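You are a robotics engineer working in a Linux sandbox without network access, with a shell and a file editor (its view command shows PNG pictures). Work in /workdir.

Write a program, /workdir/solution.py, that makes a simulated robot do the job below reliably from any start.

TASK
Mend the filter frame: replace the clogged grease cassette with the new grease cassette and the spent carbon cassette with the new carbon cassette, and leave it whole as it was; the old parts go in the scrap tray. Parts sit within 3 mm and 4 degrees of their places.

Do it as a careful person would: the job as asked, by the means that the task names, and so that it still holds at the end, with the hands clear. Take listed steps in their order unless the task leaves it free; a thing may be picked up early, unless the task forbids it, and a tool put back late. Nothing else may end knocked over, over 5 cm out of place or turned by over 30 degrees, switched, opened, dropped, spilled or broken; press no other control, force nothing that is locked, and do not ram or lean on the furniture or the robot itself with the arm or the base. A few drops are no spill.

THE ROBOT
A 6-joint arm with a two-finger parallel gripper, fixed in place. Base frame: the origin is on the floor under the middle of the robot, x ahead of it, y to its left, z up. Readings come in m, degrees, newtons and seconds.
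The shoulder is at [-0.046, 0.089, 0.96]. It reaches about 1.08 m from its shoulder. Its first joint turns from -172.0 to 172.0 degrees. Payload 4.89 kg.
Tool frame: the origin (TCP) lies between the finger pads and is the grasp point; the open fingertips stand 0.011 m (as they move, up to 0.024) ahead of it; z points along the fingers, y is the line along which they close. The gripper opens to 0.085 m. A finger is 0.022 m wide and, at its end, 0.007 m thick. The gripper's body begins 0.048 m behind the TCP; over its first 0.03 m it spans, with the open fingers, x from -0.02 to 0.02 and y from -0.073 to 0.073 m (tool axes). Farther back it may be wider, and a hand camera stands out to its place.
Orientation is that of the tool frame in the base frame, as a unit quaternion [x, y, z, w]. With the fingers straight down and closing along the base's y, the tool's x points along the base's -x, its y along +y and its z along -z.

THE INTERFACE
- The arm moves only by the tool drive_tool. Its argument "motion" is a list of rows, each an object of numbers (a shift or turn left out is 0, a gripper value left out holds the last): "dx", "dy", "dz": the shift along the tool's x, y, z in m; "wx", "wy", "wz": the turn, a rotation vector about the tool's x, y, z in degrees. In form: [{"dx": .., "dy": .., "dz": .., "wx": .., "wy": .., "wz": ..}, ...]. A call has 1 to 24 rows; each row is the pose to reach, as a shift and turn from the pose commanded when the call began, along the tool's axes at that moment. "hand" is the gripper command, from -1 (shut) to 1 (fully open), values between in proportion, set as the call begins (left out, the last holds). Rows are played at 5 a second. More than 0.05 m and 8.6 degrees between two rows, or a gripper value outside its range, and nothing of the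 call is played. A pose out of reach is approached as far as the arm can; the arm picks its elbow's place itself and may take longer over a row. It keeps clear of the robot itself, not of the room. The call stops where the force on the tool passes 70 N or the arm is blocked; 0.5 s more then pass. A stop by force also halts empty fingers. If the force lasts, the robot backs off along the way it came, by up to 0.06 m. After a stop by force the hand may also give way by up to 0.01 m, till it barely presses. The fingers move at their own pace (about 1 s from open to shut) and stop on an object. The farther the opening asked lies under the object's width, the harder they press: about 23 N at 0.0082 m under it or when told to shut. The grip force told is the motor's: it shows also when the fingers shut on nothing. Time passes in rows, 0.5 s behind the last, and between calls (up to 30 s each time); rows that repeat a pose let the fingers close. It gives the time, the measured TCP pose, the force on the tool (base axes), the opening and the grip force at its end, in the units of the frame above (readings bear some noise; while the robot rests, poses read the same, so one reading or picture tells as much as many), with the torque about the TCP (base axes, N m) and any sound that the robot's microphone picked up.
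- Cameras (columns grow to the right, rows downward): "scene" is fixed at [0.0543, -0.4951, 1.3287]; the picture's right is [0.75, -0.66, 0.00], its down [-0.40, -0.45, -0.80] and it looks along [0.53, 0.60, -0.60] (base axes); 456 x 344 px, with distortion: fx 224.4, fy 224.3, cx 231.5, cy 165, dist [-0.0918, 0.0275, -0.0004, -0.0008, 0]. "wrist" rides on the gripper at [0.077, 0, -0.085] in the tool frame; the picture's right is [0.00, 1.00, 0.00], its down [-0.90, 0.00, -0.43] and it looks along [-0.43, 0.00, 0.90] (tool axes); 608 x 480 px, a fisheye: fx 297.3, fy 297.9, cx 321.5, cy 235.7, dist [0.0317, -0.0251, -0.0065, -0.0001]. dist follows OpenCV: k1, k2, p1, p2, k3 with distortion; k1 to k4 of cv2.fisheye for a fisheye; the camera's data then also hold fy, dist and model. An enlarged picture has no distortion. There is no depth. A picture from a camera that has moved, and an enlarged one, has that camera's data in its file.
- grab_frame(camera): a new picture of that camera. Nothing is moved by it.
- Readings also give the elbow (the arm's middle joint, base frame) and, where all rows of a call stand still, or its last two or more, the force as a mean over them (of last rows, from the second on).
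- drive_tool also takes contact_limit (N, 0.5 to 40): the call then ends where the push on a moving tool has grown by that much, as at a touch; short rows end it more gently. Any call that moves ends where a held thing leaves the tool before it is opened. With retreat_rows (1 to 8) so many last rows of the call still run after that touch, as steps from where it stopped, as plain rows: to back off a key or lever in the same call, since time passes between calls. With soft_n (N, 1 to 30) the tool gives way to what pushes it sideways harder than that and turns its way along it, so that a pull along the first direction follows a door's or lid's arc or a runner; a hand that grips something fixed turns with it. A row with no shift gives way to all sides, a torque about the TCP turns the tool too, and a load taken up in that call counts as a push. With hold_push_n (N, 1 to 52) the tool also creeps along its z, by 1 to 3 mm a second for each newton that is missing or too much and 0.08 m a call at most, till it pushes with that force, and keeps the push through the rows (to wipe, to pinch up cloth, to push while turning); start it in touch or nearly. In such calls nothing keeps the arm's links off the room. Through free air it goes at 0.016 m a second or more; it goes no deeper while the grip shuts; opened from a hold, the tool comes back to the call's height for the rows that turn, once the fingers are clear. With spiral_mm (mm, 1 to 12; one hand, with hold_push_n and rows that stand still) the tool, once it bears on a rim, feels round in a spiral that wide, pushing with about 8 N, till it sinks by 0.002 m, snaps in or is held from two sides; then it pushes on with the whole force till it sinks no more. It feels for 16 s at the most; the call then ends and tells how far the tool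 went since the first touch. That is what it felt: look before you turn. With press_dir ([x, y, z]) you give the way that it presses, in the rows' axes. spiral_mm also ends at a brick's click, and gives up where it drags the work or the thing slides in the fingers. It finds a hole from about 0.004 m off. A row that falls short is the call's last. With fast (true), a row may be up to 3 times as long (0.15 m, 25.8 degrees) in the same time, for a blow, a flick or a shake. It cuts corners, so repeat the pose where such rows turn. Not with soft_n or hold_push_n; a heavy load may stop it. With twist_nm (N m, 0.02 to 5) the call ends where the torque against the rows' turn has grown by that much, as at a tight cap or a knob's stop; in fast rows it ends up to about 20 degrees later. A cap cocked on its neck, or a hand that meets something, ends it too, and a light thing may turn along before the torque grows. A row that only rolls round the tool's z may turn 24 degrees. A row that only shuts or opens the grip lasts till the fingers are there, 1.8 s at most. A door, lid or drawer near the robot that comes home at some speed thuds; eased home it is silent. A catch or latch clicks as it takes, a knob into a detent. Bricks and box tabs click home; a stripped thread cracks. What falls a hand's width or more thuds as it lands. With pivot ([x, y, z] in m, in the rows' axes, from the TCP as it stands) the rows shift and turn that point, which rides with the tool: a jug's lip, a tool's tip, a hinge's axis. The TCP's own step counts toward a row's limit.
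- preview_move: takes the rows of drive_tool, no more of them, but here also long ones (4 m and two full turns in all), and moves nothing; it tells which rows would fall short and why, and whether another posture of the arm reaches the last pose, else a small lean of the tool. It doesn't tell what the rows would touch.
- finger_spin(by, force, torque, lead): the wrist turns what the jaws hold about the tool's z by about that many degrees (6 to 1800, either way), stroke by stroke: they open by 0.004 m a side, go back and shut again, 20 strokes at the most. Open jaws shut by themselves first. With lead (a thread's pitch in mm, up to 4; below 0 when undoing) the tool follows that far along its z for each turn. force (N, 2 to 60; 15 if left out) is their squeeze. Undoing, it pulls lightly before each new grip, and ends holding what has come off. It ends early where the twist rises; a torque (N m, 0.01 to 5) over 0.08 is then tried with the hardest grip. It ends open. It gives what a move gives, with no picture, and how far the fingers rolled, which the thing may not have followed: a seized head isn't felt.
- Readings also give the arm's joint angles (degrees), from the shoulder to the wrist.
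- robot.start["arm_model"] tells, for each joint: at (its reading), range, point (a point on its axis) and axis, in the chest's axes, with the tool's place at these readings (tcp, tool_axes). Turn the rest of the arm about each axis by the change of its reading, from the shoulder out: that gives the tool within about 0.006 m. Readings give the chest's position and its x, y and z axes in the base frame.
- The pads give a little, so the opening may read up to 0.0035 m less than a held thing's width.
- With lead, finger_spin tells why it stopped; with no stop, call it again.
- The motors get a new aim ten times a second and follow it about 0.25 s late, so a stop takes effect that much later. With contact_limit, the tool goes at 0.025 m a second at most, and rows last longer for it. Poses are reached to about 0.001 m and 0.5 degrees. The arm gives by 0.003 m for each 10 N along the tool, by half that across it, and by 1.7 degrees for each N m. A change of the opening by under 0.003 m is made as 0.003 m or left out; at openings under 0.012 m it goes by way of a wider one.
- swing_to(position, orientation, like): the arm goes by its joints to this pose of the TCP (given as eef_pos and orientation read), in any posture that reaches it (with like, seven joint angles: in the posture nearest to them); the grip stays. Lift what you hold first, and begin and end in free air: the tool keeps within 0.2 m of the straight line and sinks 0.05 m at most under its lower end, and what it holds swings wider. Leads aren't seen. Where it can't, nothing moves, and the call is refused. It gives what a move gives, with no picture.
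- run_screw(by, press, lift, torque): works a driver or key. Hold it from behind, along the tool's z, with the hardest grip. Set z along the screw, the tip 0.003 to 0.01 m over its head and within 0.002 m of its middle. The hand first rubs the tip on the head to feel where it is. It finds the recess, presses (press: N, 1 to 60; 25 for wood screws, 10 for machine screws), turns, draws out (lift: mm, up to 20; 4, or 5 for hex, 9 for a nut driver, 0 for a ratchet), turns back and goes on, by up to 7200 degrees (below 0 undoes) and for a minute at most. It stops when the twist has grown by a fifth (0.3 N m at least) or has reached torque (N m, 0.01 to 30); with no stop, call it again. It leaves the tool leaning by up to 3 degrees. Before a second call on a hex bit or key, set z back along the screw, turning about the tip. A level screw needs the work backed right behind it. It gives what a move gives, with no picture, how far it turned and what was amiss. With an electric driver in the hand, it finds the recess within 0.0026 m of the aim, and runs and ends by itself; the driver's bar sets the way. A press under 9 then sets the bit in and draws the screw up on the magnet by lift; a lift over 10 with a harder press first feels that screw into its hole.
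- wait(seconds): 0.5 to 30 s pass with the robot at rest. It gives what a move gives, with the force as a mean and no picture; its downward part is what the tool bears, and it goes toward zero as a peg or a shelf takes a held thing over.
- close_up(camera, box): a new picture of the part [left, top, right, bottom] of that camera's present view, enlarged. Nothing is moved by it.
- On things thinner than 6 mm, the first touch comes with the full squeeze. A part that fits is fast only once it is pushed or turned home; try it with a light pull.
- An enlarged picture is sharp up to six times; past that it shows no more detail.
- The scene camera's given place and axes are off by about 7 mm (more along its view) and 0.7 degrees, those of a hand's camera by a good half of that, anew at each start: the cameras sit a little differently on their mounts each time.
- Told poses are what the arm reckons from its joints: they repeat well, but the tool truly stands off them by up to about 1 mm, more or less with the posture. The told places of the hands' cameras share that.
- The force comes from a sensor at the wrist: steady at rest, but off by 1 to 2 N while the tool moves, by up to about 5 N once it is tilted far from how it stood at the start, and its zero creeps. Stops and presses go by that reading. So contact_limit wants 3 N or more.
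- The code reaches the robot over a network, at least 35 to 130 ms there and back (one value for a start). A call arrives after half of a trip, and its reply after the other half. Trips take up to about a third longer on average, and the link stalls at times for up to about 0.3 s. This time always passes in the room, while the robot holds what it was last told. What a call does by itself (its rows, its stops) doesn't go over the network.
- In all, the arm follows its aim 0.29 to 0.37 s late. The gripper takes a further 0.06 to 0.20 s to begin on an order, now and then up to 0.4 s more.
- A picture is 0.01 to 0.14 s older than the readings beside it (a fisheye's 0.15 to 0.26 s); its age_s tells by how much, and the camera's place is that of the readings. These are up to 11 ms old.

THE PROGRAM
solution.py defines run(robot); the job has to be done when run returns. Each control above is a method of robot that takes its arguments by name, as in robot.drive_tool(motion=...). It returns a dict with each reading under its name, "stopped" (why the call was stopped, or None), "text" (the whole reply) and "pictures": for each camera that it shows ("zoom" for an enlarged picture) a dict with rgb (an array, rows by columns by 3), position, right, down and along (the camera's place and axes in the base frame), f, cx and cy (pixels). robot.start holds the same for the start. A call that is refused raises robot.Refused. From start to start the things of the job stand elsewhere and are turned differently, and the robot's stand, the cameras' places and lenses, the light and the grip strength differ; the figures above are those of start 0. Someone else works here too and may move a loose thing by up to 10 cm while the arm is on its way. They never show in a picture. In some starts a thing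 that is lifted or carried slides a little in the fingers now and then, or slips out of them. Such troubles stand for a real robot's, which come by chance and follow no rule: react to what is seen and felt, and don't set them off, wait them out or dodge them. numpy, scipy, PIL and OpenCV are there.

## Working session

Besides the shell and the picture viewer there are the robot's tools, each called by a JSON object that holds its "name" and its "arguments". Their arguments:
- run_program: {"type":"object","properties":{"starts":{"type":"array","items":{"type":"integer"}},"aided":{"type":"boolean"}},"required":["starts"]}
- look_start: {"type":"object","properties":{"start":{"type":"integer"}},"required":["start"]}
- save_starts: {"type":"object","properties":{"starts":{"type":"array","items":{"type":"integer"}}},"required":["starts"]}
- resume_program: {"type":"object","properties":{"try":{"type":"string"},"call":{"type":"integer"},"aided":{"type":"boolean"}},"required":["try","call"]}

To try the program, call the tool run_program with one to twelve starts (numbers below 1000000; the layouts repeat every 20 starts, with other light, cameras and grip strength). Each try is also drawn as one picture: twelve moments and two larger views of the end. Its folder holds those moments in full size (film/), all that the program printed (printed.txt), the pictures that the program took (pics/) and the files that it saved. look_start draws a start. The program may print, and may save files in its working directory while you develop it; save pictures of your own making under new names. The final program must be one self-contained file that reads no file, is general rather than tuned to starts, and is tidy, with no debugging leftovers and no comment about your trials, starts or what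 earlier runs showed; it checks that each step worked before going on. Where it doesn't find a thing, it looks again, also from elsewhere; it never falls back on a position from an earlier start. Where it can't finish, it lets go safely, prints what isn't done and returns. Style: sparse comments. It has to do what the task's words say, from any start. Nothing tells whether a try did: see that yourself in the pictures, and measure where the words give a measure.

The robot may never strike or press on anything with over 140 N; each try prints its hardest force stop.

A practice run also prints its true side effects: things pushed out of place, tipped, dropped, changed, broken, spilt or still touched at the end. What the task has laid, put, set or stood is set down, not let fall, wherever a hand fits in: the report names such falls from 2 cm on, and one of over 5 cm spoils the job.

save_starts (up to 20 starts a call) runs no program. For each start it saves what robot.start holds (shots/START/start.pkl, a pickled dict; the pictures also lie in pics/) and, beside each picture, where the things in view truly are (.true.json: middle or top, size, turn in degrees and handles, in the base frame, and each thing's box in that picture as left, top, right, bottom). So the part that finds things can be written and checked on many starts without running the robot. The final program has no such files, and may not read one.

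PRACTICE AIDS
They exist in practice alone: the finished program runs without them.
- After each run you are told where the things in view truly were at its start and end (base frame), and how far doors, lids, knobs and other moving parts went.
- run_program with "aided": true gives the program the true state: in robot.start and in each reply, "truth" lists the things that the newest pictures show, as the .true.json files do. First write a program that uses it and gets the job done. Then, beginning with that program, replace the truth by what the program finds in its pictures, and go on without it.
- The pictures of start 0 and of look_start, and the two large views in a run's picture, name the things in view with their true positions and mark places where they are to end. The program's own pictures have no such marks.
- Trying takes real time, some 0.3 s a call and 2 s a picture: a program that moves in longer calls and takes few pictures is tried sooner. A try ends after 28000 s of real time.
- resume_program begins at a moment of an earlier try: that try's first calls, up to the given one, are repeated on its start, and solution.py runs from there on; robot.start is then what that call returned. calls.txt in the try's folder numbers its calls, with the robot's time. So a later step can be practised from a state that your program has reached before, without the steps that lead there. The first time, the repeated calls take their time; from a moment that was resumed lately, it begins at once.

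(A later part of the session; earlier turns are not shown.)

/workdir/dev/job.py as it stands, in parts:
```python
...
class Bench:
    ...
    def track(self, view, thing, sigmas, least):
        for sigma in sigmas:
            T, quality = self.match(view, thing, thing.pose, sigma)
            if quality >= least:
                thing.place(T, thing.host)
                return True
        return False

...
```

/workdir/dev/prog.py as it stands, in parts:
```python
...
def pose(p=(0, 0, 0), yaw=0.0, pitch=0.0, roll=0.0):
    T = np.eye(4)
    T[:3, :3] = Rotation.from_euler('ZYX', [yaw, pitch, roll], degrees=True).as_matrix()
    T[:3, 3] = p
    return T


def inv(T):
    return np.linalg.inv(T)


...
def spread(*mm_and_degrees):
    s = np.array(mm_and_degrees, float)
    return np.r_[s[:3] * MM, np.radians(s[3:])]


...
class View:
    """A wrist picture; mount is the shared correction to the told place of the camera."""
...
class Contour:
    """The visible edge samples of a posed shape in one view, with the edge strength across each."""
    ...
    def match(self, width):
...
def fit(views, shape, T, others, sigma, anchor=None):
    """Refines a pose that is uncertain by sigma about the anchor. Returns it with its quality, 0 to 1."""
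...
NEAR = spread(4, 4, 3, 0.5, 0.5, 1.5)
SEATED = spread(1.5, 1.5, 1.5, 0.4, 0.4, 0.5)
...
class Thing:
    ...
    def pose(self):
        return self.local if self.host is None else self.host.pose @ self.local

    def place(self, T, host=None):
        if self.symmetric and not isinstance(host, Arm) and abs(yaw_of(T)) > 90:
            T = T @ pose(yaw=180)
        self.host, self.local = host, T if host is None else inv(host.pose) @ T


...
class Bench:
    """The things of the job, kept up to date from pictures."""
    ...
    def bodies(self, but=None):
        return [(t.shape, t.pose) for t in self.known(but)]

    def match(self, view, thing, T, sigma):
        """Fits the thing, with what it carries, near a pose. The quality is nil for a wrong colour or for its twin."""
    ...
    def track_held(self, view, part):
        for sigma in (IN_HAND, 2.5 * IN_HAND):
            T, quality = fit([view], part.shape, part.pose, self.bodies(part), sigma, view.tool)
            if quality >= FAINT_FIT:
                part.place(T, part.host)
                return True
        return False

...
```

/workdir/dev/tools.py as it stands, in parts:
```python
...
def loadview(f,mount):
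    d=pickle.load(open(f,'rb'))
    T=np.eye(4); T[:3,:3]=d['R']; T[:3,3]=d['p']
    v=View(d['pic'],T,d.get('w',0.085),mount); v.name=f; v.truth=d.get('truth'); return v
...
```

```bash
cd /workdir; cat > dev/rep.py <<'E'
import sys; sys.path.insert(0,'/workdir/dev')
import pickle,time
from prog import *
def fmt(T):
    e=Rotation.from_matrix(T[:3,:3]).as_euler('ZYX',degrees=True)
    return '[%.1f %.1f %.1f y%.2f p%.2f r%.2f]'%(*(T[:3,3]*1000),*e)
class FakeArm(Arm):
    def __init__(s,T): s.pose=T
def load(run,n):
    d=pickle.load(open(f'/workdir/runs/{run}/v{n:03d}.pkl','rb')); T=np.eye(4); T[:3,:3]=d['R']; T[:3,3]=d['p']
    v=View(d['pic'],T,d['w'],d['mount']); v.truth=d['truth']
    b=Bench(); b.top=d['top']; b.by={t.name:t for t in b.things}; hosts=dict(b.by,arm=FakeArm(T))
    for t in b.things:
        if t.name in d['things']:
            P,h=d['things'][t.name]; t.host=hosts.get(h); t.local=P if t.host is None else inv(t.host.pose)@P
    return v,b
def draw(view,bodies,scale=2,only=None):
    im=cv2.resize(np.asarray(view.pic['rgb'])[:,:,::-1],None,fx=scale,fy=scale,interpolation=cv2.INTER_CUBIC)
    for k,(s,T) in enumerate(bodies):
        if only is not None and s is not only: continue
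        c=Contour(view,s,T,bodies[:k]+bodies[k+1:],3)
        r,w=c.match(1.5)
        for uv,ri,wi in zip(c.uv,r,w):
            col=(255,255,0) if wi>0.3 and abs(ri)<1 else (0,200,255) if wi>0 and abs(ri)<1 else (0,0,255)
            cv2.circle(im,tuple(np.round(((uv+.5)*scale-.5)*16).astype(int)),20,col,-1,cv2.LINE_AA,4)
    return im
E
cd dev; python3 - <<'E'
from rep import *
v,b=load('011_start17',17)
b.track_held(v,b.old_carbon)
T,q=b.match(v,b.tray,b.tray.pose,NEAR); b.tray.place(T); print(fmt(T),q)
a=draw(v,b.bodies(),only=b.tray.shape)
import tools
m,F=pickle.load(open('/tmp/cal6.pkl','rb'))
v=tools.loadview('/workdir/runs/007_start6/t0.pkl',m)
t=[x for x in v.truth if x['name']=='scrap'][0]
T,q=fit([v],b.tray.shape,pose((*t['top'][:2],0.752),t['yaw']+90),[],spread(2,2,.3,.1,.1,.5)); print(fmt(T),t,q)
cv2.imwrite('/tmp/a.png',np.hstack([a[:800,150:1216],draw(v,[(b.tray.shape,T)])[:800,400:1216]]))
E
```

```text
[691.8 541.5 751.8 y-0.05 p0.01 r-0.02] 0.28592573833207713
[777.4 605.4 751.9 y1.08 p0.02 r0.00] {'name': 'scrap', 'top': [0.778, 0.605, 0.756], 'size': [0.284, 0.374], 'yaw': -89.0} 0.5113926072369485
```

View /tmp/a.png

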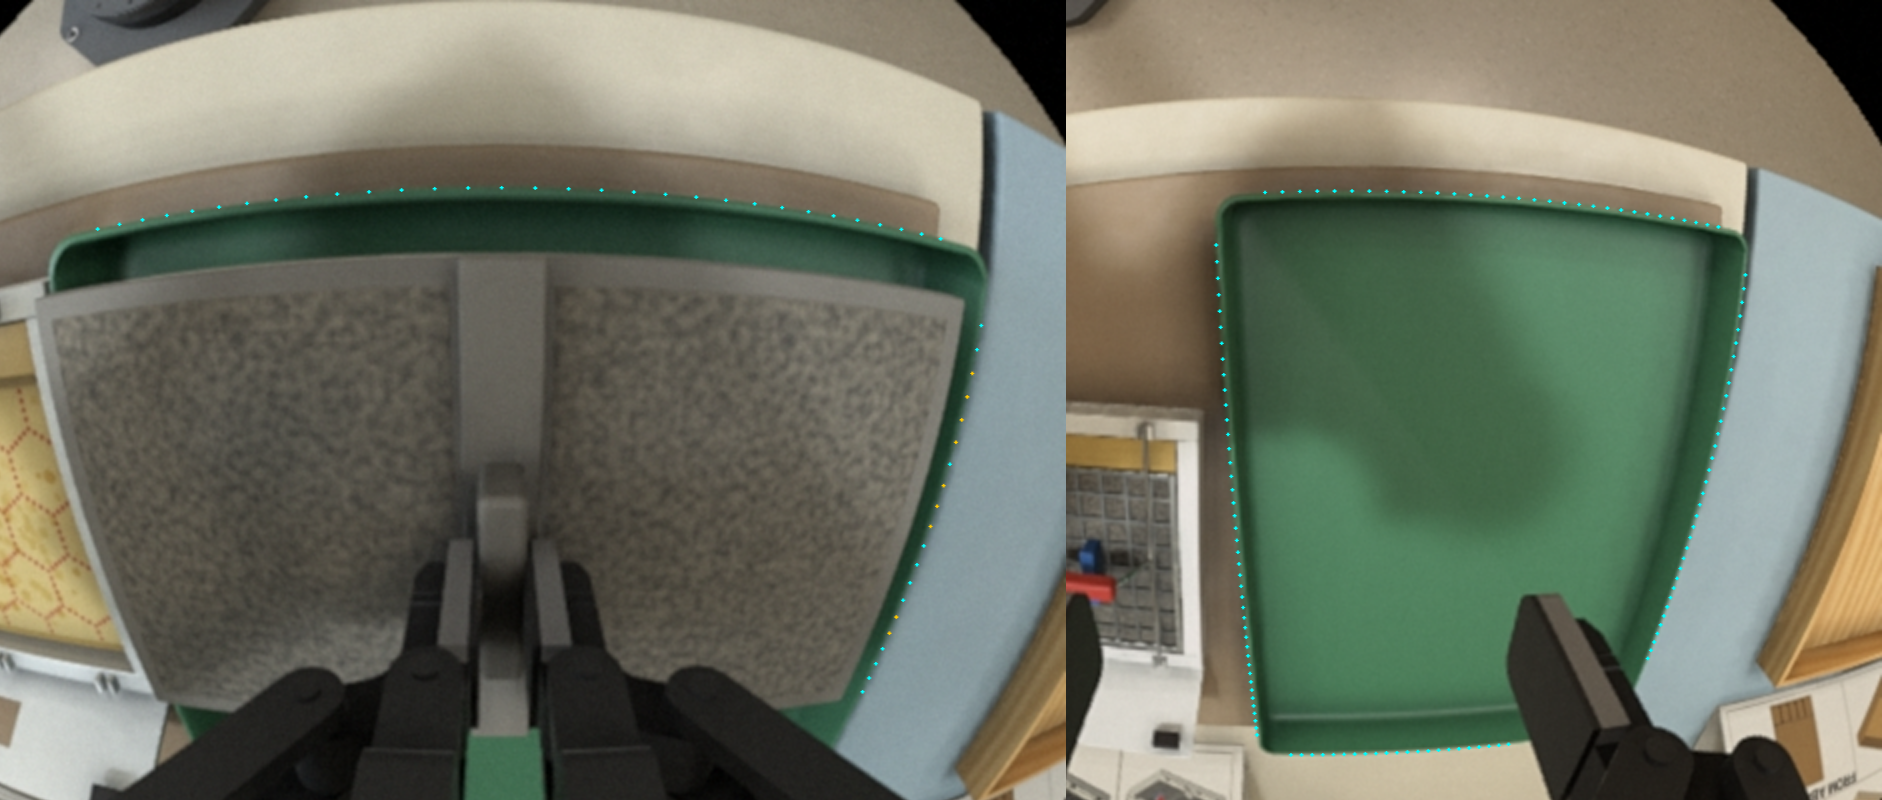

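```bash
cd /workdir/dev; python3 - <<'E'
from rep import *
v,b=load('011_start17',16)
b.track(v,b.frame,[SEATED],0.3)
p=b.old_carbon
a=draw(v,b.bodies(),scale=3,only=p.shape)
print(b.match(v,p,p.pose,SEATED*0.1)[1])
b.track(v,p,[SEATED],0.3); print(fmt(p.pose))
c=draw(v,b.bodies(),scale=3,only=p.shape)
cv2.imwrite('/tmp/a.png',np.vstack([a[330:950,380:1560],c[330:950,380:1560]]))
E
```

```text
0.3029845129193222
[617.8 246.1 766.8 y-0.09 p0.10 r0.00]
```

View /tmp/a.png

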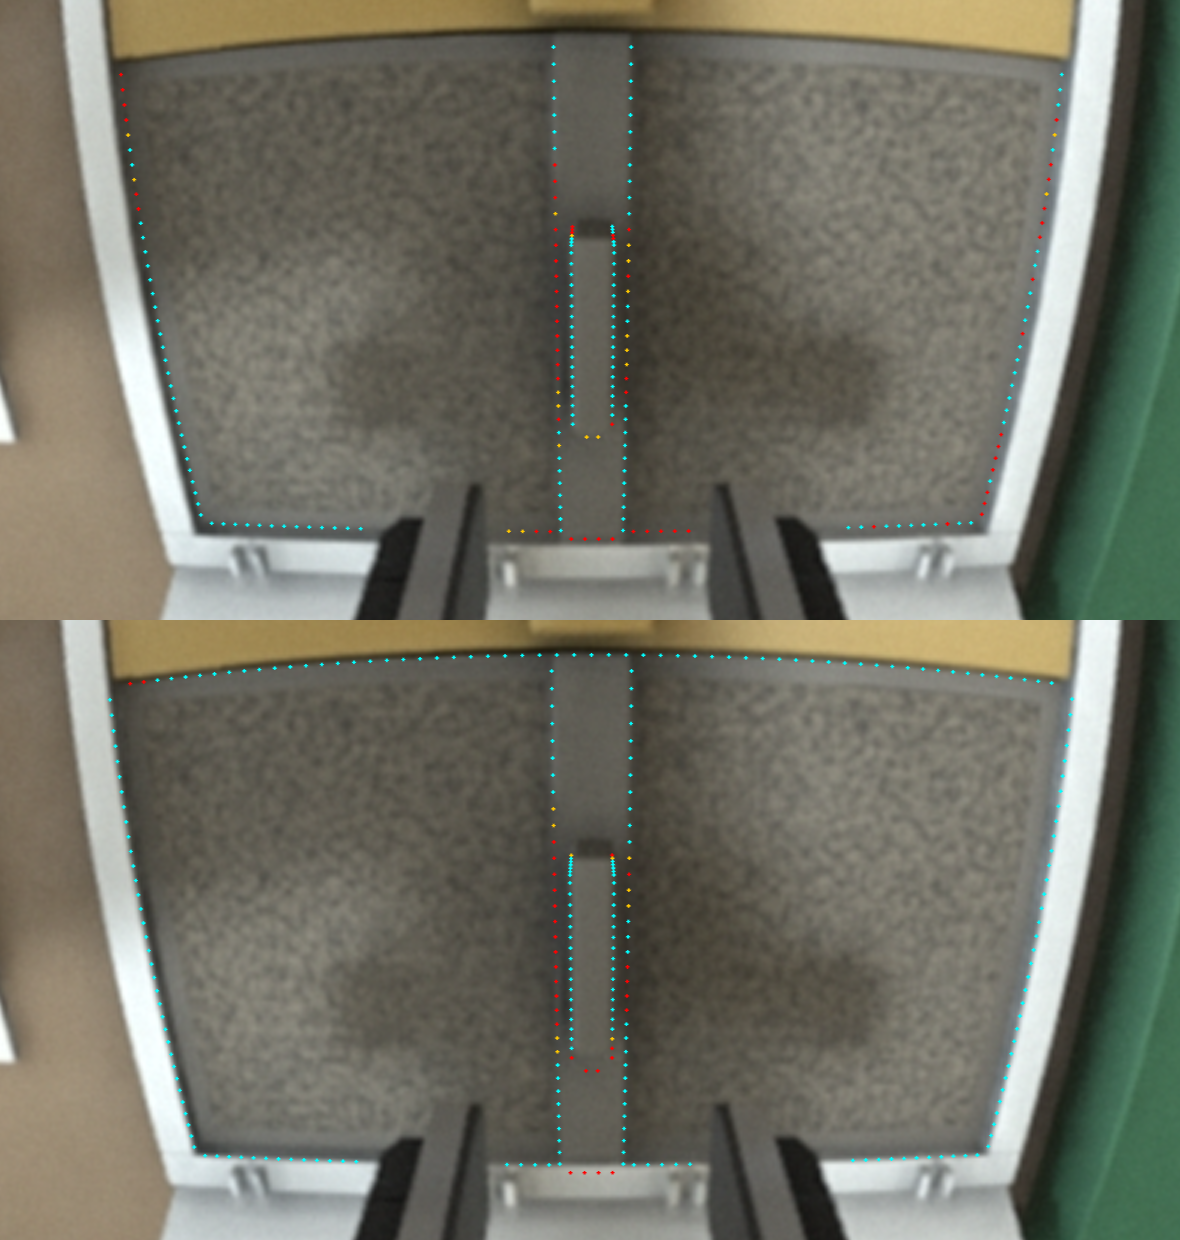

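```bash
cd /workdir/dev; ls -la; cat build.sh; cat arm.py
```

```text
total 256
drwxr-xr-x 2 agent agent  4096 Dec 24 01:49 .
drwxr-xr-x 7 agent agent  4096 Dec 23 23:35 ..
-rw-r--r-- 1 agent agent  3368 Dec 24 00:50 arm.py
-rw-r--r-- 1 agent agent  3243 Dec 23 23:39 base.py
-rwxr-xr-x 1 agent agent   238 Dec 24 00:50 build.sh
-rw-r--r-- 1 agent agent   440 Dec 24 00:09 cal17.pkl
-rw-r--r-- 1 agent agent  1684 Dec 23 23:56 cam.py
-rw-r--r-- 1 agent agent 17942 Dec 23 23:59 dots.pkl
-rw-r--r-- 1 agent agent   622 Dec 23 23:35 e1.py
-rw-r--r-- 1 agent agent  1157 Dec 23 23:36 e2.py
-rw-r--r-- 1 agent agent  1067 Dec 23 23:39 e3.py
-rw-r--r-- 1 agent agent  3080 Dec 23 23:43 e4.py
-rw-r--r-- 1 agent agent 20465 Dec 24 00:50 job.py
-rw-r--r-- 1 agent agent  4132 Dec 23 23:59 learn.py
-rw-r--r-- 1 agent agent  3575 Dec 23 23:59 learned.pkl
-rw-r--r-- 1 agent agent   596 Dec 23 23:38 mos.py
-rw-r--r-- 1 agent agent 45546 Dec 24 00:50 prog.py
-rw-r--r-- 1 agent agent  1338 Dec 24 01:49 rep.py
-rw-r--r-- 1 agent agent  1222 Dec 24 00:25 s1.py
-rw-r--r-- 1 agent agent   563 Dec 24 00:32 s2.py
-rw-r--r-- 1 agent agent   736 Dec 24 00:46 s3.py
-rw-r--r-- 1 agent agent  1260 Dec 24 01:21 s4.py
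-rw-r--r-- 1 agent agent  3809 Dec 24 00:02 shapes_p.py
-rw-r--r-- 1 agent agent  4298 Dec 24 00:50 spy.py
-rw-r--r-- 1 agent agent   487 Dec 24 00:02 t1.py
-rw-r--r-- 1 agent agent  1850 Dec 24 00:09 t2.py
-rw-r--r-- 1 agent agent   217 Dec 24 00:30 t3.py
-rw-r--r-- 1 agent agent  1285 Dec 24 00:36 t4.py
-rw-r--r-- 1 agent agent   426 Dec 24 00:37 t5.py
-rw-r--r-- 1 agent agent   814 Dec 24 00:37 t6.py
-rw-r--r-- 1 agent agent  1205 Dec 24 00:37 t7.py
-rw-r--r-- 1 agent agent  1046 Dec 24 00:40 t8.py
-rw-r--r-- 1 agent agent  1320 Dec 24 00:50 t9.py
-rw-r--r-- 1 agent agent  1767 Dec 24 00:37 tools.py
-rw-r--r-- 1 agent agent 21713 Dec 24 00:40 vision.py
-rw-r--r-- 1 agent agent  9486 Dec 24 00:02 vision_old.py
#!/bin/bash
cd /workdir/dev
cat vision.py arm.py job.py > prog.py
if [ "$1" = final ]; then cp prog.py ../solution.py; else cat prog.py spy.py $@ > ../solution.py; fi
python3 -c "import ast;ast.parse(open('/workdir/solution.py').read())"


# ---------------------------------------------------------------- the arm

SHUT, AJAR, OPEN = -1.0, -0.2, 1.0
PLAY = spread(0.55, 0.55, 0.55, 0.26, 0.26, 0.26)


class Unfinished(Exception):
    """The job can't go on."""


class Setback(Exception):
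    """A step failed, and the part has to be fetched anew."""


def downward(p, yaw=0.0, lean=0.0):
    return pose(p, yaw, 180 + lean)


def raised(T, dz):
    return pose(dz * EZ) @ T


def line(A, B, step, pivot=np.zeros(3)):
    """Tool poses from A to B that take the pivot straight there and never wind the wrist past its back."""
    a, b = yaw_of(A), yaw_of(B)
    p, q = apply(A, pivot), apply(B, pivot)
    first, last = pose(yaw=-a) @ A, pose(yaw=-b) @ B
    tip = np.r_[0, 0, 0, untwist(last @ inv(first))[3:]]
    turn = np.hypot(b - a, np.degrees(np.linalg.norm(tip)))
    n = int(max((np.linalg.norm(q - p) + np.radians(turn) * max(0.05, np.linalg.norm(pivot))) / step, turn / 7.5)) + 1
    poses = []
    for s in np.arange(1, n + 1) / n:
        T = pose(yaw=a + s * (b - a)) @ twist(s * tip) @ first
        T[:3, 3] = p + s * (q - p) - T[:3, :3] @ pivot
        poses.append(T)
    return poses


class Arm:
    """Keeps the measured pose of the tool and the aim from which the next rows count."""

    def __init__(self, robot):
        self.robot, self.mount, self.gripping = robot, np.eye(4), False
        self.note(robot.start)
        self.aim = self.pose

    def note(self, reply):
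        self.pose = pose(reply['eef_pos'])
        self.pose[:3, :3] = Rotation.from_quat(reply['orientation']).as_matrix()
        self.width, self.force, self.stopped = reply['width'], np.array(reply['force']), reply['stopped']

    def rows(self, poses):
        steps = [untwist(inv(self.aim) @ T) / spread(1e3, 1e3, 1e3, 1, 1, 1) for T in poses]
        return [dict(zip(('dx', 'dy', 'dz', 'wx', 'wy', 'wz'), step.tolist())) for step in steps]

    def reaches(self, goal):
        poses = line(self.aim, goal, 1.0)[::-4][::-1]
        return 'fall short' not in self.robot.preview_move(motion=self.rows(poses))['text']

    def move(self, *goals, step=0.04, pivot=np.zeros(3), **options):
        """Goes from goal to goal, pausing at each. Returns False if a touch stopped it."""
        poses = []
        for A, B in zip((self.aim, *goals), goals):
            if not poses or not np.allclose(A, B):
                poses += line(A, B, step, pivot) + [B] * 2
        for chunk in np.array_split(poses, (len(poses) + 23) // 24):
            self.note(self.robot.drive_tool(motion=self.rows(chunk), **options))
            self.aim = self.pose if self.stopped or np.linalg.norm(self.pose[:3, 3] - chunk[-1, :3, 3]) > 0.02 else chunk[-1]
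            if self.gripping and (self.width < 0.005 or 'left the tool' in str(self.stopped)):
                raise Setback('slipped out of the fingers')
            if self.stopped:
                return False
        miss = untwist(inv(self.aim) @ self.pose)
        self.aim = self.aim @ twist(miss - miss.clip(-PLAY, PLAY))
        return True

    def grip(self, hand):
        self.gripping = False
        self.note(self.robot.drive_tool(motion=self.rows([self.aim]), hand=hand))
        self.gripping = hand == SHUT

    def look(self):
        return View(self.robot.grab_frame(camera='wrist')['pictures']['wrist'], self.pose, self.width, self.mount)
```

```bash
cd /workdir/dev; cat job.py
```

```text
# ---------------------------------------------------------------- what lies where

NEAR = spread(4, 4, 3, 0.5, 0.5, 1.5)
SEATED = spread(1.5, 1.5, 1.5, 0.4, 0.4, 0.5)
ASKEW = spread(5, 5, 6, 5, 5, 2.5)
IN_HAND = spread(3, 0.7, 5, 1, 4, 1)
CLEAR_FIT, FAINT_FIT = 0.43, 0.25
CELL, BOARD = 3 * MM, 12 * MM


class Thing:
    """A modelled thing and where it is believed to be. It moves with its host: the frame, the tray or the arm."""

    def __init__(self, name, shape, symmetric):
        self.name, self.shape, self.symmetric = name, shape, symmetric
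        self.host = self.local = None

    @property
    def pose(self):
        return self.local if self.host is None else self.host.pose @ self.local

    def place(self, T, host=None):
        if self.symmetric and not isinstance(host, Arm) and abs(yaw_of(T)) > 90:
            T = T @ pose(yaw=180)
        self.host, self.local = host, T if host is None else inv(host.pose) @ T


class Part(Thing):
    """Seat in the frame and handle on the part are in mm; depth is how far walls or clips stand over the seat."""

    def __init__(self, name, shape, symmetric, seat, handle, turns, depth, lead=(0, 0)):
        super().__init__(name, shape, symmetric)
        self.seat, self.depth, self.lead = pose(np.array(seat) * MM), depth * MM, np.r_[lead, 0]
        self.grips = [pose(np.array(handle) * MM, turn) @ downward(np.array([lean / 4, 0, abs(lean) / 10]) * MM, 0, lean)
                      for lean in (0, 20, -20) for turn in turns]

    def way_in(self):
        """Poses in the frame that dip the leading corner in, ease it up to its walls and only then lower the rest."""
        corner = self.shape.corners[0] * self.lead
        tipped = pose(corner, 0, 1.7 * self.lead[0], -1.7 * self.lead[1]) @ pose(-corner)
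        inside, aside = max(self.depth - 3 * MM, 0.5 * MM) * EZ, 0.8 * MM * self.lead
        steps = [pose((self.depth + 4.5 * MM) * EZ - aside) @ tipped]
        if self.lead.any():
            steps += [pose(inside - aside) @ tipped, pose(inside + aside) @ tipped, pose(inside + aside), pose(inside)]
        return [self.seat @ T for T in steps]


def grease(name, *looks):
    return Part(name, grease_shape(*looks), False, (0, 0, 4), (-70, 0, 43), (-90, 90), 17, (-1, 1))


def carbon(name, *looks):
    return Part(name, carbon_shape(*looks), True, (10.5, 0, 9), (0, 0, 37), (0,), 11, (1, 1))


def grid(name, side):
    return Part(name, grid_shape(), True, (10.5, 65 * side, 17), (0, 0, 29), (0,), 3.5, (1, -side))


def retainer(name, side):
    return Part(name, retainer_shape(), True, (0, 65 * side, 21.5), (0, 0, 44.5), (-90, 90), 8)


class Bench:
    """The things of the job, kept up to date from pictures."""

    def __init__(self):
        self.frame = Thing('filter frame', frame_shape(), False)
        self.tray = Thing('scrap tray', tray_shape(), True)
        self.old_grease = grease('clogged grease cassette', 'yellow', YELLOW, RED)
        self.new_grease = grease('new grease cassette', 'white', BRIGHT, DARK)
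        self.old_carbon = carbon('spent carbon cassette', 'grey', ANY, 0.7)
        self.new_carbon = carbon('new carbon cassette', 'black', BLACK, 0.1)
        self.grids = [grid('right grid', -1), grid('left grid', 1)]
        self.retainers = [retainer('right retainer', -1), retainer('left retainer', 1)]
        for part in (self.old_grease, self.old_carbon, *self.grids, *self.retainers):
            part.host, part.local = self.frame, part.seat
        self.things = [self.frame, self.tray, self.old_grease, self.new_grease, self.old_carbon, self.new_carbon,
                       *self.grids, *self.retainers]
        self.top = 0.75
        self.table, self.free, self.clutter = None, None, np.zeros((0, 3))

    def known(self, but=None):
        return [t for t in self.things if t is not but and t.local is not None and (t.host is None or t.host.pose is not None)]

    def bodies(self, but=None):
        return [(t.shape, t.pose) for t in self.known(but)]

    def match(self, view, thing, T, sigma):
        """Fits the thing, with what it carries, near a pose. The quality is nil for a wrong colour or for its twin."""
        others = [(t.shape, t.pose) for t in self.known(thing) if t.host is not thing]
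        carried = [(t.shape, T @ t.local) for t in self.things if t.host is thing]
        T, quality = fit([view], thing.shape, T, others + carried, sigma)
        twin = any(np.array_equal(shape.corners, thing.shape.corners) and np.linalg.norm(U[:3, 3] - T[:3, 3]) < 0.03
                   for shape, U in others)
        return T, quality * (not twin and colour_share(view, thing.shape, T, others + carried) >= 0.7)

    def track(self, view, thing, sigmas, least):
        for sigma in sigmas:
            T, quality = self.match(view, thing, thing.pose, sigma)
            if quality >= least:
                thing.place(T, thing.host)
                return True
        return False

    def track_held(self, view, part):
        for sigma in (IN_HAND, 2.5 * IN_HAND):
            T, quality = fit([view], part.shape, part.pose, self.bodies(part), sigma, view.tool)
            if quality >= FAINT_FIT:
                part.place(T, part.host)
                return True
        return False

    def search(self, view, thing, centre, radius):
        """Seeks the thing round a point, lying flat or askew on the bench, the table beside it or other things."""
        others = [(t.shape, t.pose) for t in self.known(thing) if t.host is not thing]
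        heights = [self.top + dz * MM for dz in (0, -12, 10, 20, 30, 40, -24)]
        best, best_quality = None, 0.0
        for z in sorted(heights, key=lambda z: abs(z - centre[2])):
            for T in sweep(view, thing.shape, (*centre[:2], z), radius, others, count=4):
                for flip in (0,) if thing.symmetric else (0, 180):
                    for sigma in (NEAR, ASKEW) if isinstance(thing, Part) else (NEAR,):
                        U, quality = self.match(view, thing, T @ pose(yaw=flip), sigma)
                        if quality > best_quality + 0.03:
                            best, best_quality = U, quality
            if best_quality > CLEAR_FIT + 0.05:
                break
        if best_quality >= CLEAR_FIT:
            thing.place(best)
        return best_quality >= CLEAR_FIT

    def sight(self, view, thing):
        """Finds the thing where it should be or, if it was moved, within a hand's length of there."""
        seated = thing.host is self.frame and self.sight(view, self.frame)
        if thing is self.frame or seated:
            close = self.track(view, thing, [SEATED], FAINT_FIT + 0.05)
        else:
            close = self.track(view, thing, [NEAR], CLEAR_FIT)
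        return close or self.search(view, thing, thing.pose[:3, 3], 0.16)

    def map_table(self, views, centre):
        """Notes the largest bare stretch of table round a point, and takes whatever juts into it for tall."""
        xs, ys = (c + np.arange(-0.4, 0.4, CELL) for c in centre)
        z = self.top - BOARD
        bare = cv2.morphologyEx(bare_table(views, xs, ys, z).astype(np.uint8), cv2.MORPH_OPEN, np.ones((25, 25)))
        labels = cv2.connectedComponents(bare)[1]
        self.free = bare * (labels == np.bincount(labels.ravel(), bare.ravel()).argmax())
        self.table = np.stack(np.broadcast_arrays(xs[:, None], ys[None], z), -1)
        if self.free.any():
            hull = cv2.fillConvexPoly(np.zeros_like(bare), cv2.convexHull(cv2.findNonZero(self.free)), 1)
            self.clutter = self.table[cv2.erode(hull, np.ones((21, 21))) > self.free][::7] + 0.1 * EZ

    def free_spot(self, part, near):
        """The pose on bare table nearest to a point that leaves room round the part, or None."""
        free = self.free.copy()
        for other in self.known(part):
            free[covered(self.table, other.pose, other.shape.corners[0])] = 0
        size = 2 * ((part.shape.corners[0, :2] + 0.022) / CELL).astype(int) + 1
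        spots = self.table[cv2.erode(free, np.ones(size), borderValue=0) > 0]
        spots = spots[np.abs(np.hypot(spots[:, 0], spots[:, 1]) - 0.65) < 0.25]
        return pose(spots[np.linalg.norm(spots - near, axis=1).argmin()]) if len(spots) else None

    def gap(self, part):
        """How far the part's worst corner is from where the seat wants it: across, and in height."""
        T = inv(self.frame.pose @ part.seat) @ part.pose
        if part.symmetric and abs(yaw_of(T)) > 90:
            T = T @ pose(yaw=180)
        off = apply(T, part.shape.corners) - part.shape.corners
        return np.abs(off[:, :2]).max(), off[:, 2].max()

    def in_seat(self, part):
        across, above = self.gap(part)
        return across < 4 * MM and above < min(3 * MM, 0.55 * part.depth)

    def in_tray(self, part):
        corners = apply(inv(self.tray.pose) @ part.pose, part.shape.corners)
        return (np.abs(corners[:, :2]) < self.tray.shape.corners[0, :2] + 2 * MM).all() and corners[:, 2].max() < 0.036


def covered(points, T, half):
    """Which points lie over or under the rectangle about the pose."""
    local = apply(inv(pose(T[:3, 3], yaw_of(T))), points)
    return (np.abs(local[..., 0]) < half[0]) & (np.abs(local[..., 1]) < half[1])


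# ---------------------------------------------------------------- the job

class Job:
    def __init__(self, robot):
        self.arm, self.bench = Arm(robot), Bench()
        self.frame, self.tray = self.bench.frame, self.bench.tray
        self.held = None

    def travel(self, goal, **options):
        """Goes to the goal, or as far above it as it takes to pass over everything known."""
        start = self.arm.aim
        if self.held:
            local, corners = self.held.local, self.held.shape.corners
            half = corners[0, :2] + 0.008
        else:
            local, corners, half = pose(0.03 * EZ), np.zeros((1, 3)), (0.1, 0.08)
        pivot = local[:3, 3]
        solid = np.vstack([self.bench.clutter] + [apply(T, shape.points) for shape, T in self.bench.bodies(self.held)])
        height = 0.0
        for T in [start] + line(start, goal, 0.015, pivot):
            hang = apply(T, pivot)[2] - apply(T @ local, corners)[:, 2].min()
            height = max(height, solid[covered(solid, T @ local, half), 2].max(initial=self.bench.top + 0.028) + 0.022 + hang)
        ends = [raised(T, max(0.0, height - apply(T, pivot)[2])) for T in (start, goal)]
        if not self.arm.move(*ends, pivot=pivot, **options):
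            raise Setback('met something on the way')

    def carry(self, goal):
        self.travel(goal @ inv(self.held.local))

    def look(self):
        view = self.arm.look()
        if self.held and not self.bench.track_held(view, self.held):
            raise Setback("isn't seen in the fingers")
        return view

    def hunt(self, things, places):
        """Looks at the places from one outlook after another until all the things are found."""
        for back, aside, up, yaw in ((0.14, 0, 0.45, 0), (0.1, -0.1, 0.27, 40), (0.1, 0.1, 0.27, -40), (0.2, 0, 0.3, 0)):
            for x, y in places:
                eye = np.array([x - back, y + aside])
                eye *= np.clip(np.linalg.norm(eye), 0.45, 0.78) / np.linalg.norm(eye)
                self.travel(downward((*eye, self.bench.top + up), yaw), hand=SHUT if self.held else OPEN)
                view = self.look()
                things = [t for t in things if not self.bench.search(view, t, (x, y, self.bench.top), 0.45)]
                if not things:
                    return view
        raise Unfinished("can't find the " + ' or the '.join(t.name for t in things))

    def approach(self, thing, viewpoint, **options):
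        """Goes to a viewpoint that depends on where the thing is, until the picture from there agrees."""
        goal = viewpoint()
        for _ in range(5):
            self.travel(goal, **options)
            if not self.bench.sight(self.look(), thing):
                self.hunt([thing], [thing.pose[:2, 3]])
            last, goal = goal, viewpoint()
            if (np.abs(untwist(inv(last) @ goal)) < spread(12, 12, 12, 5, 5, 5)).all() and \
                    np.linalg.norm(self.arm.pose[:2, 3] - last[:2, 3]) < 0.01:
                return
        raise Unfinished(f"can't get a steady view of the {thing.name}")

    def survey(self):
        bench, frame = self.bench, self.frame
        loose = [self.tray, bench.new_grease, bench.new_carbon]
        wide = self.hunt([frame, *loose], [(0.7, 0.25), (0.7, -0.15), (0.6, 0.6)])
        views = []
        for yaw, lean, back, up in ((0, 20, 0.01, 0.14), (80, 0, 0.03, 0.14), (0, -20, 0.08, 0.13), (-80, 0, 0.03, 0.14)):
            level = pose(frame.pose[:3, 3], yaw_of(frame.pose) + yaw)
            self.travel(level @ downward((-back, 0, up), 0, lean), hand=OPEN)
            views.append(self.look())
            if not bench.track(views[-1], frame, [spread(5, 5, 7, 0.6, 0.6, 1)], CLEAR_FIT):
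                raise Setback('is no longer where it was seen')
        for sigma in (spread(4, 4, 6, 0.6, 0.6, 1), spread(1, 1, 1, 0.3, 0.3, 0.3)):
            frame.place(calibrate(views, [bench.match(view, frame, frame.pose, sigma)[0] for view in views]))
        bench.top = frame.pose[2, 3]
        for thing in loose:
            thing.place(pose((*thing.pose[:2, 3], bench.top), yaw_of(thing.pose)))
            bench.track(wide, thing, [spread(6, 6, 0.5, 0.1, 0.1, 1)], FAINT_FIT)

    def find_parking(self):
        """Maps the table beyond the bench's end, on the side away from the tray."""
        y = self.frame.pose[1, 3] + 0.62 * np.sign(self.frame.pose[1, 3] - self.tray.pose[1, 3])
        for xs, up in (((0.42, 0.52), 0.4), ((0.5, 0.58), 0.3)):
            views = []
            for x in xs:
                self.travel(downward((x, y, self.bench.top + up), 0, 8), hand=OPEN)
                views.append(self.look())
            self.bench.map_table(views, (0.58, y))
            if self.bench.free.sum() * CELL ** 2 > 0.13:
                return
        raise Unfinished("can't find room to lay the grids and retainers")

    def best_grip(self, part, goal):
        """The straightest grip that the arm can reach both where the part lies and where it is to go."""
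        for grip in part.grips:
            tools = [raised(T @ grip, 0.085) for T in (part.pose, goal)]
            if all(abs(yaw_of(T)) < 110 and self.arm.reaches(T) for T in tools):
                return grip
        raise Unfinished(f'the {part.name} is out of reach')

    def fetch(self, part, goal):
        arm = self.arm
        grip = None

        def hover():
            nonlocal grip
            grip = self.best_grip(part, goal)
            return raised(part.pose @ grip, 0.085)

        self.approach(part, hover, hand=AJAR)
        grasp = part.pose @ grip
        if not (arm.move(raised(grasp, 0.045)) and arm.move(grasp, step=0.006, contact_limit=6)):
            raise Setback('was touched before the fingers were round its handle')
        arm.grip(SHUT)
        if not 0.007 < arm.width < 0.016:
            raise Setback("wasn't caught by its handle")
        self.held = part
        part.place(part.pose, arm)
        arm.move(raised(arm.aim, 0.03), step=0.005)

    def release(self, host=None):
        arm, part = self.arm, self.held
        for _ in range(6):
            if arm.force[2] < 5:
                break
            arm.move(raised(arm.aim, 0.2 * MM * arm.force[2]))
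        part.place(part.pose, host)
        self.held = None
        arm.grip(AJAR)
        arm.move(raised(arm.aim, 0.03), raised(arm.aim, 0.085), step=0.015)

    def lower(self, goal):
        """Lowers the held part until it rests. Returns whether that is at the goal."""
        tool = goal @ inv(self.held.local)
        if self.arm.move(raised(tool, 0.018), step=0.008, contact_limit=5):
            self.arm.move(raised(tool, -0.02), step=0.003, contact_limit=4)
        return bool(self.arm.stopped) and self.held.pose[2, 3] < goal[2, 3] + 0.014

    def corner(self, part, far):
        """Where the way between the seat and a far place bends: beside the frame, and still over the bench."""
        v = np.clip(apply(inv(self.frame.pose), far[:3, 3])[1], -0.5, 0.5)
        seat = self.frame.pose @ part.seat
        return pose((seat[0, 3], self.frame.pose[1, 3] + v, seat[2, 3]), yaw_of(seat))

    def park(self, part):
        near = self.corner(part, pose(self.bench.table.mean((0, 1))))
        spot = self.bench.free_spot(part, near[:3, 3])
        if spot is None:
            raise Unfinished(f'there is no room to lay the {part.name}')
        self.fetch(part, spot)
        self.carry(near)
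        self.carry(spot)
        self.look()
        if not self.lower(spot):
            self.bench.free[covered(self.bench.table, spot, part.shape.corners[0] / 2)] = 0
            raise Setback("didn't come to rest on the table")
        self.release()

    def scrap(self, part, x):
        def slot():
            side = np.sign(self.frame.pose[1, 3] - self.tray.pose[1, 3])
            return self.tray.pose @ pose((x * MM, 8 * MM * side, 4 * MM))

        self.fetch(part, slot())
        self.approach(self.tray, lambda: slot() @ inv(part.local))
        self.lower(slot())
        self.release(self.tray)
        self.approach(part, lambda: self.arm.aim)
        if not self.bench.in_tray(part):
            raise Setback("doesn't lie in the tray")

    def mount(self, part):
        arm, frame, way = self.arm, self.frame, part.way_in()

        def tool(T):
            return frame.pose @ T @ inv(part.local)

        self.fetch(part, frame.pose @ part.seat)
        self.carry(self.corner(part, part.pose))
        for push in (26, 30, 34, 38):
            self.approach(frame, lambda: tool(way[0]))
            if arm.move(tool(way[0]), step=0.006, contact_limit=5):
                self.bench.sight(self.look(), frame)
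                if arm.move(*map(tool, way), step=0.002, contact_limit=8):
                    limit = 8 if part.lead.any() else push
                    arm.move(tool(raised(part.seat, -(3 + 0.4 * limit) * MM)), step=0.002, contact_limit=limit)
                self.bench.sight(self.look(), frame)
                if self.bench.in_seat(part):
                    break
            arm.move(raised(arm.aim, 0.025), step=0.005)
        else:
            raise Setback("won't go into its seat")
        self.release(frame)
        self.approach(part, lambda: self.arm.aim)
        if not self.bench.in_seat(part):
            raise Setback("doesn't sit in its seat")

    def let_go(self):
        """Sets down whatever is still in the fingers, and lifts the open hand clear."""
        arm = self.arm
        arm.gripping = False
        if self.held and arm.width > 0.005:
            arm.move(raised(arm.aim, self.bench.top - 0.02 - self.held.pose[2, 3]), step=0.004, contact_limit=4)
        if self.held:
            T = self.held.pose
            self.held.place(pose((*T[:2, 3], self.bench.top), yaw_of(T)))
            self.held = None
        arm.grip(AJAR)
        arm.move(raised(arm.aim, max(0.0, self.bench.top + 0.15 - arm.aim[2, 3])), step=0.015)

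    def persist(self, name, step, *args):
        for _ in range(6):
            try:
                return step(*args)
            except Setback as setback:
                trouble = f'the {name} {setback}'
                print(trouble)
                self.let_go()
        raise Unfinished(trouble)

    def steps(self):
        bench = self.bench
        return ([('find the', self.frame, self.survey), ('find room beside the', self.frame, self.find_parking)] +
                [('take off the', part, self.park, part) for part in bench.retainers + bench.grids] +
                [('scrap the', bench.old_carbon, self.scrap, bench.old_carbon, -104),
                 ('scrap the', bench.old_grease, self.scrap, bench.old_grease, 59)] +
                [('fit the', part, self.mount, part)
                 for part in [bench.new_grease, bench.new_carbon] + bench.grids[::-1] + bench.retainers[::-1]])


def run(robot):
    job = Job(robot)
    steps = job.steps()
    try:
        while steps:
            job.persist(steps[0][1].name, *steps[0][2:])
            steps.pop(0)
        print('The filter frame is mended.')
    except (Unfinished, robot.Refused) as reason:
        print(f'Stopped: {reason}. Not done: ' + ', '.join(f'{verb} {thing.name}' for verb, thing, *_ in steps))
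    job.let_go()
```

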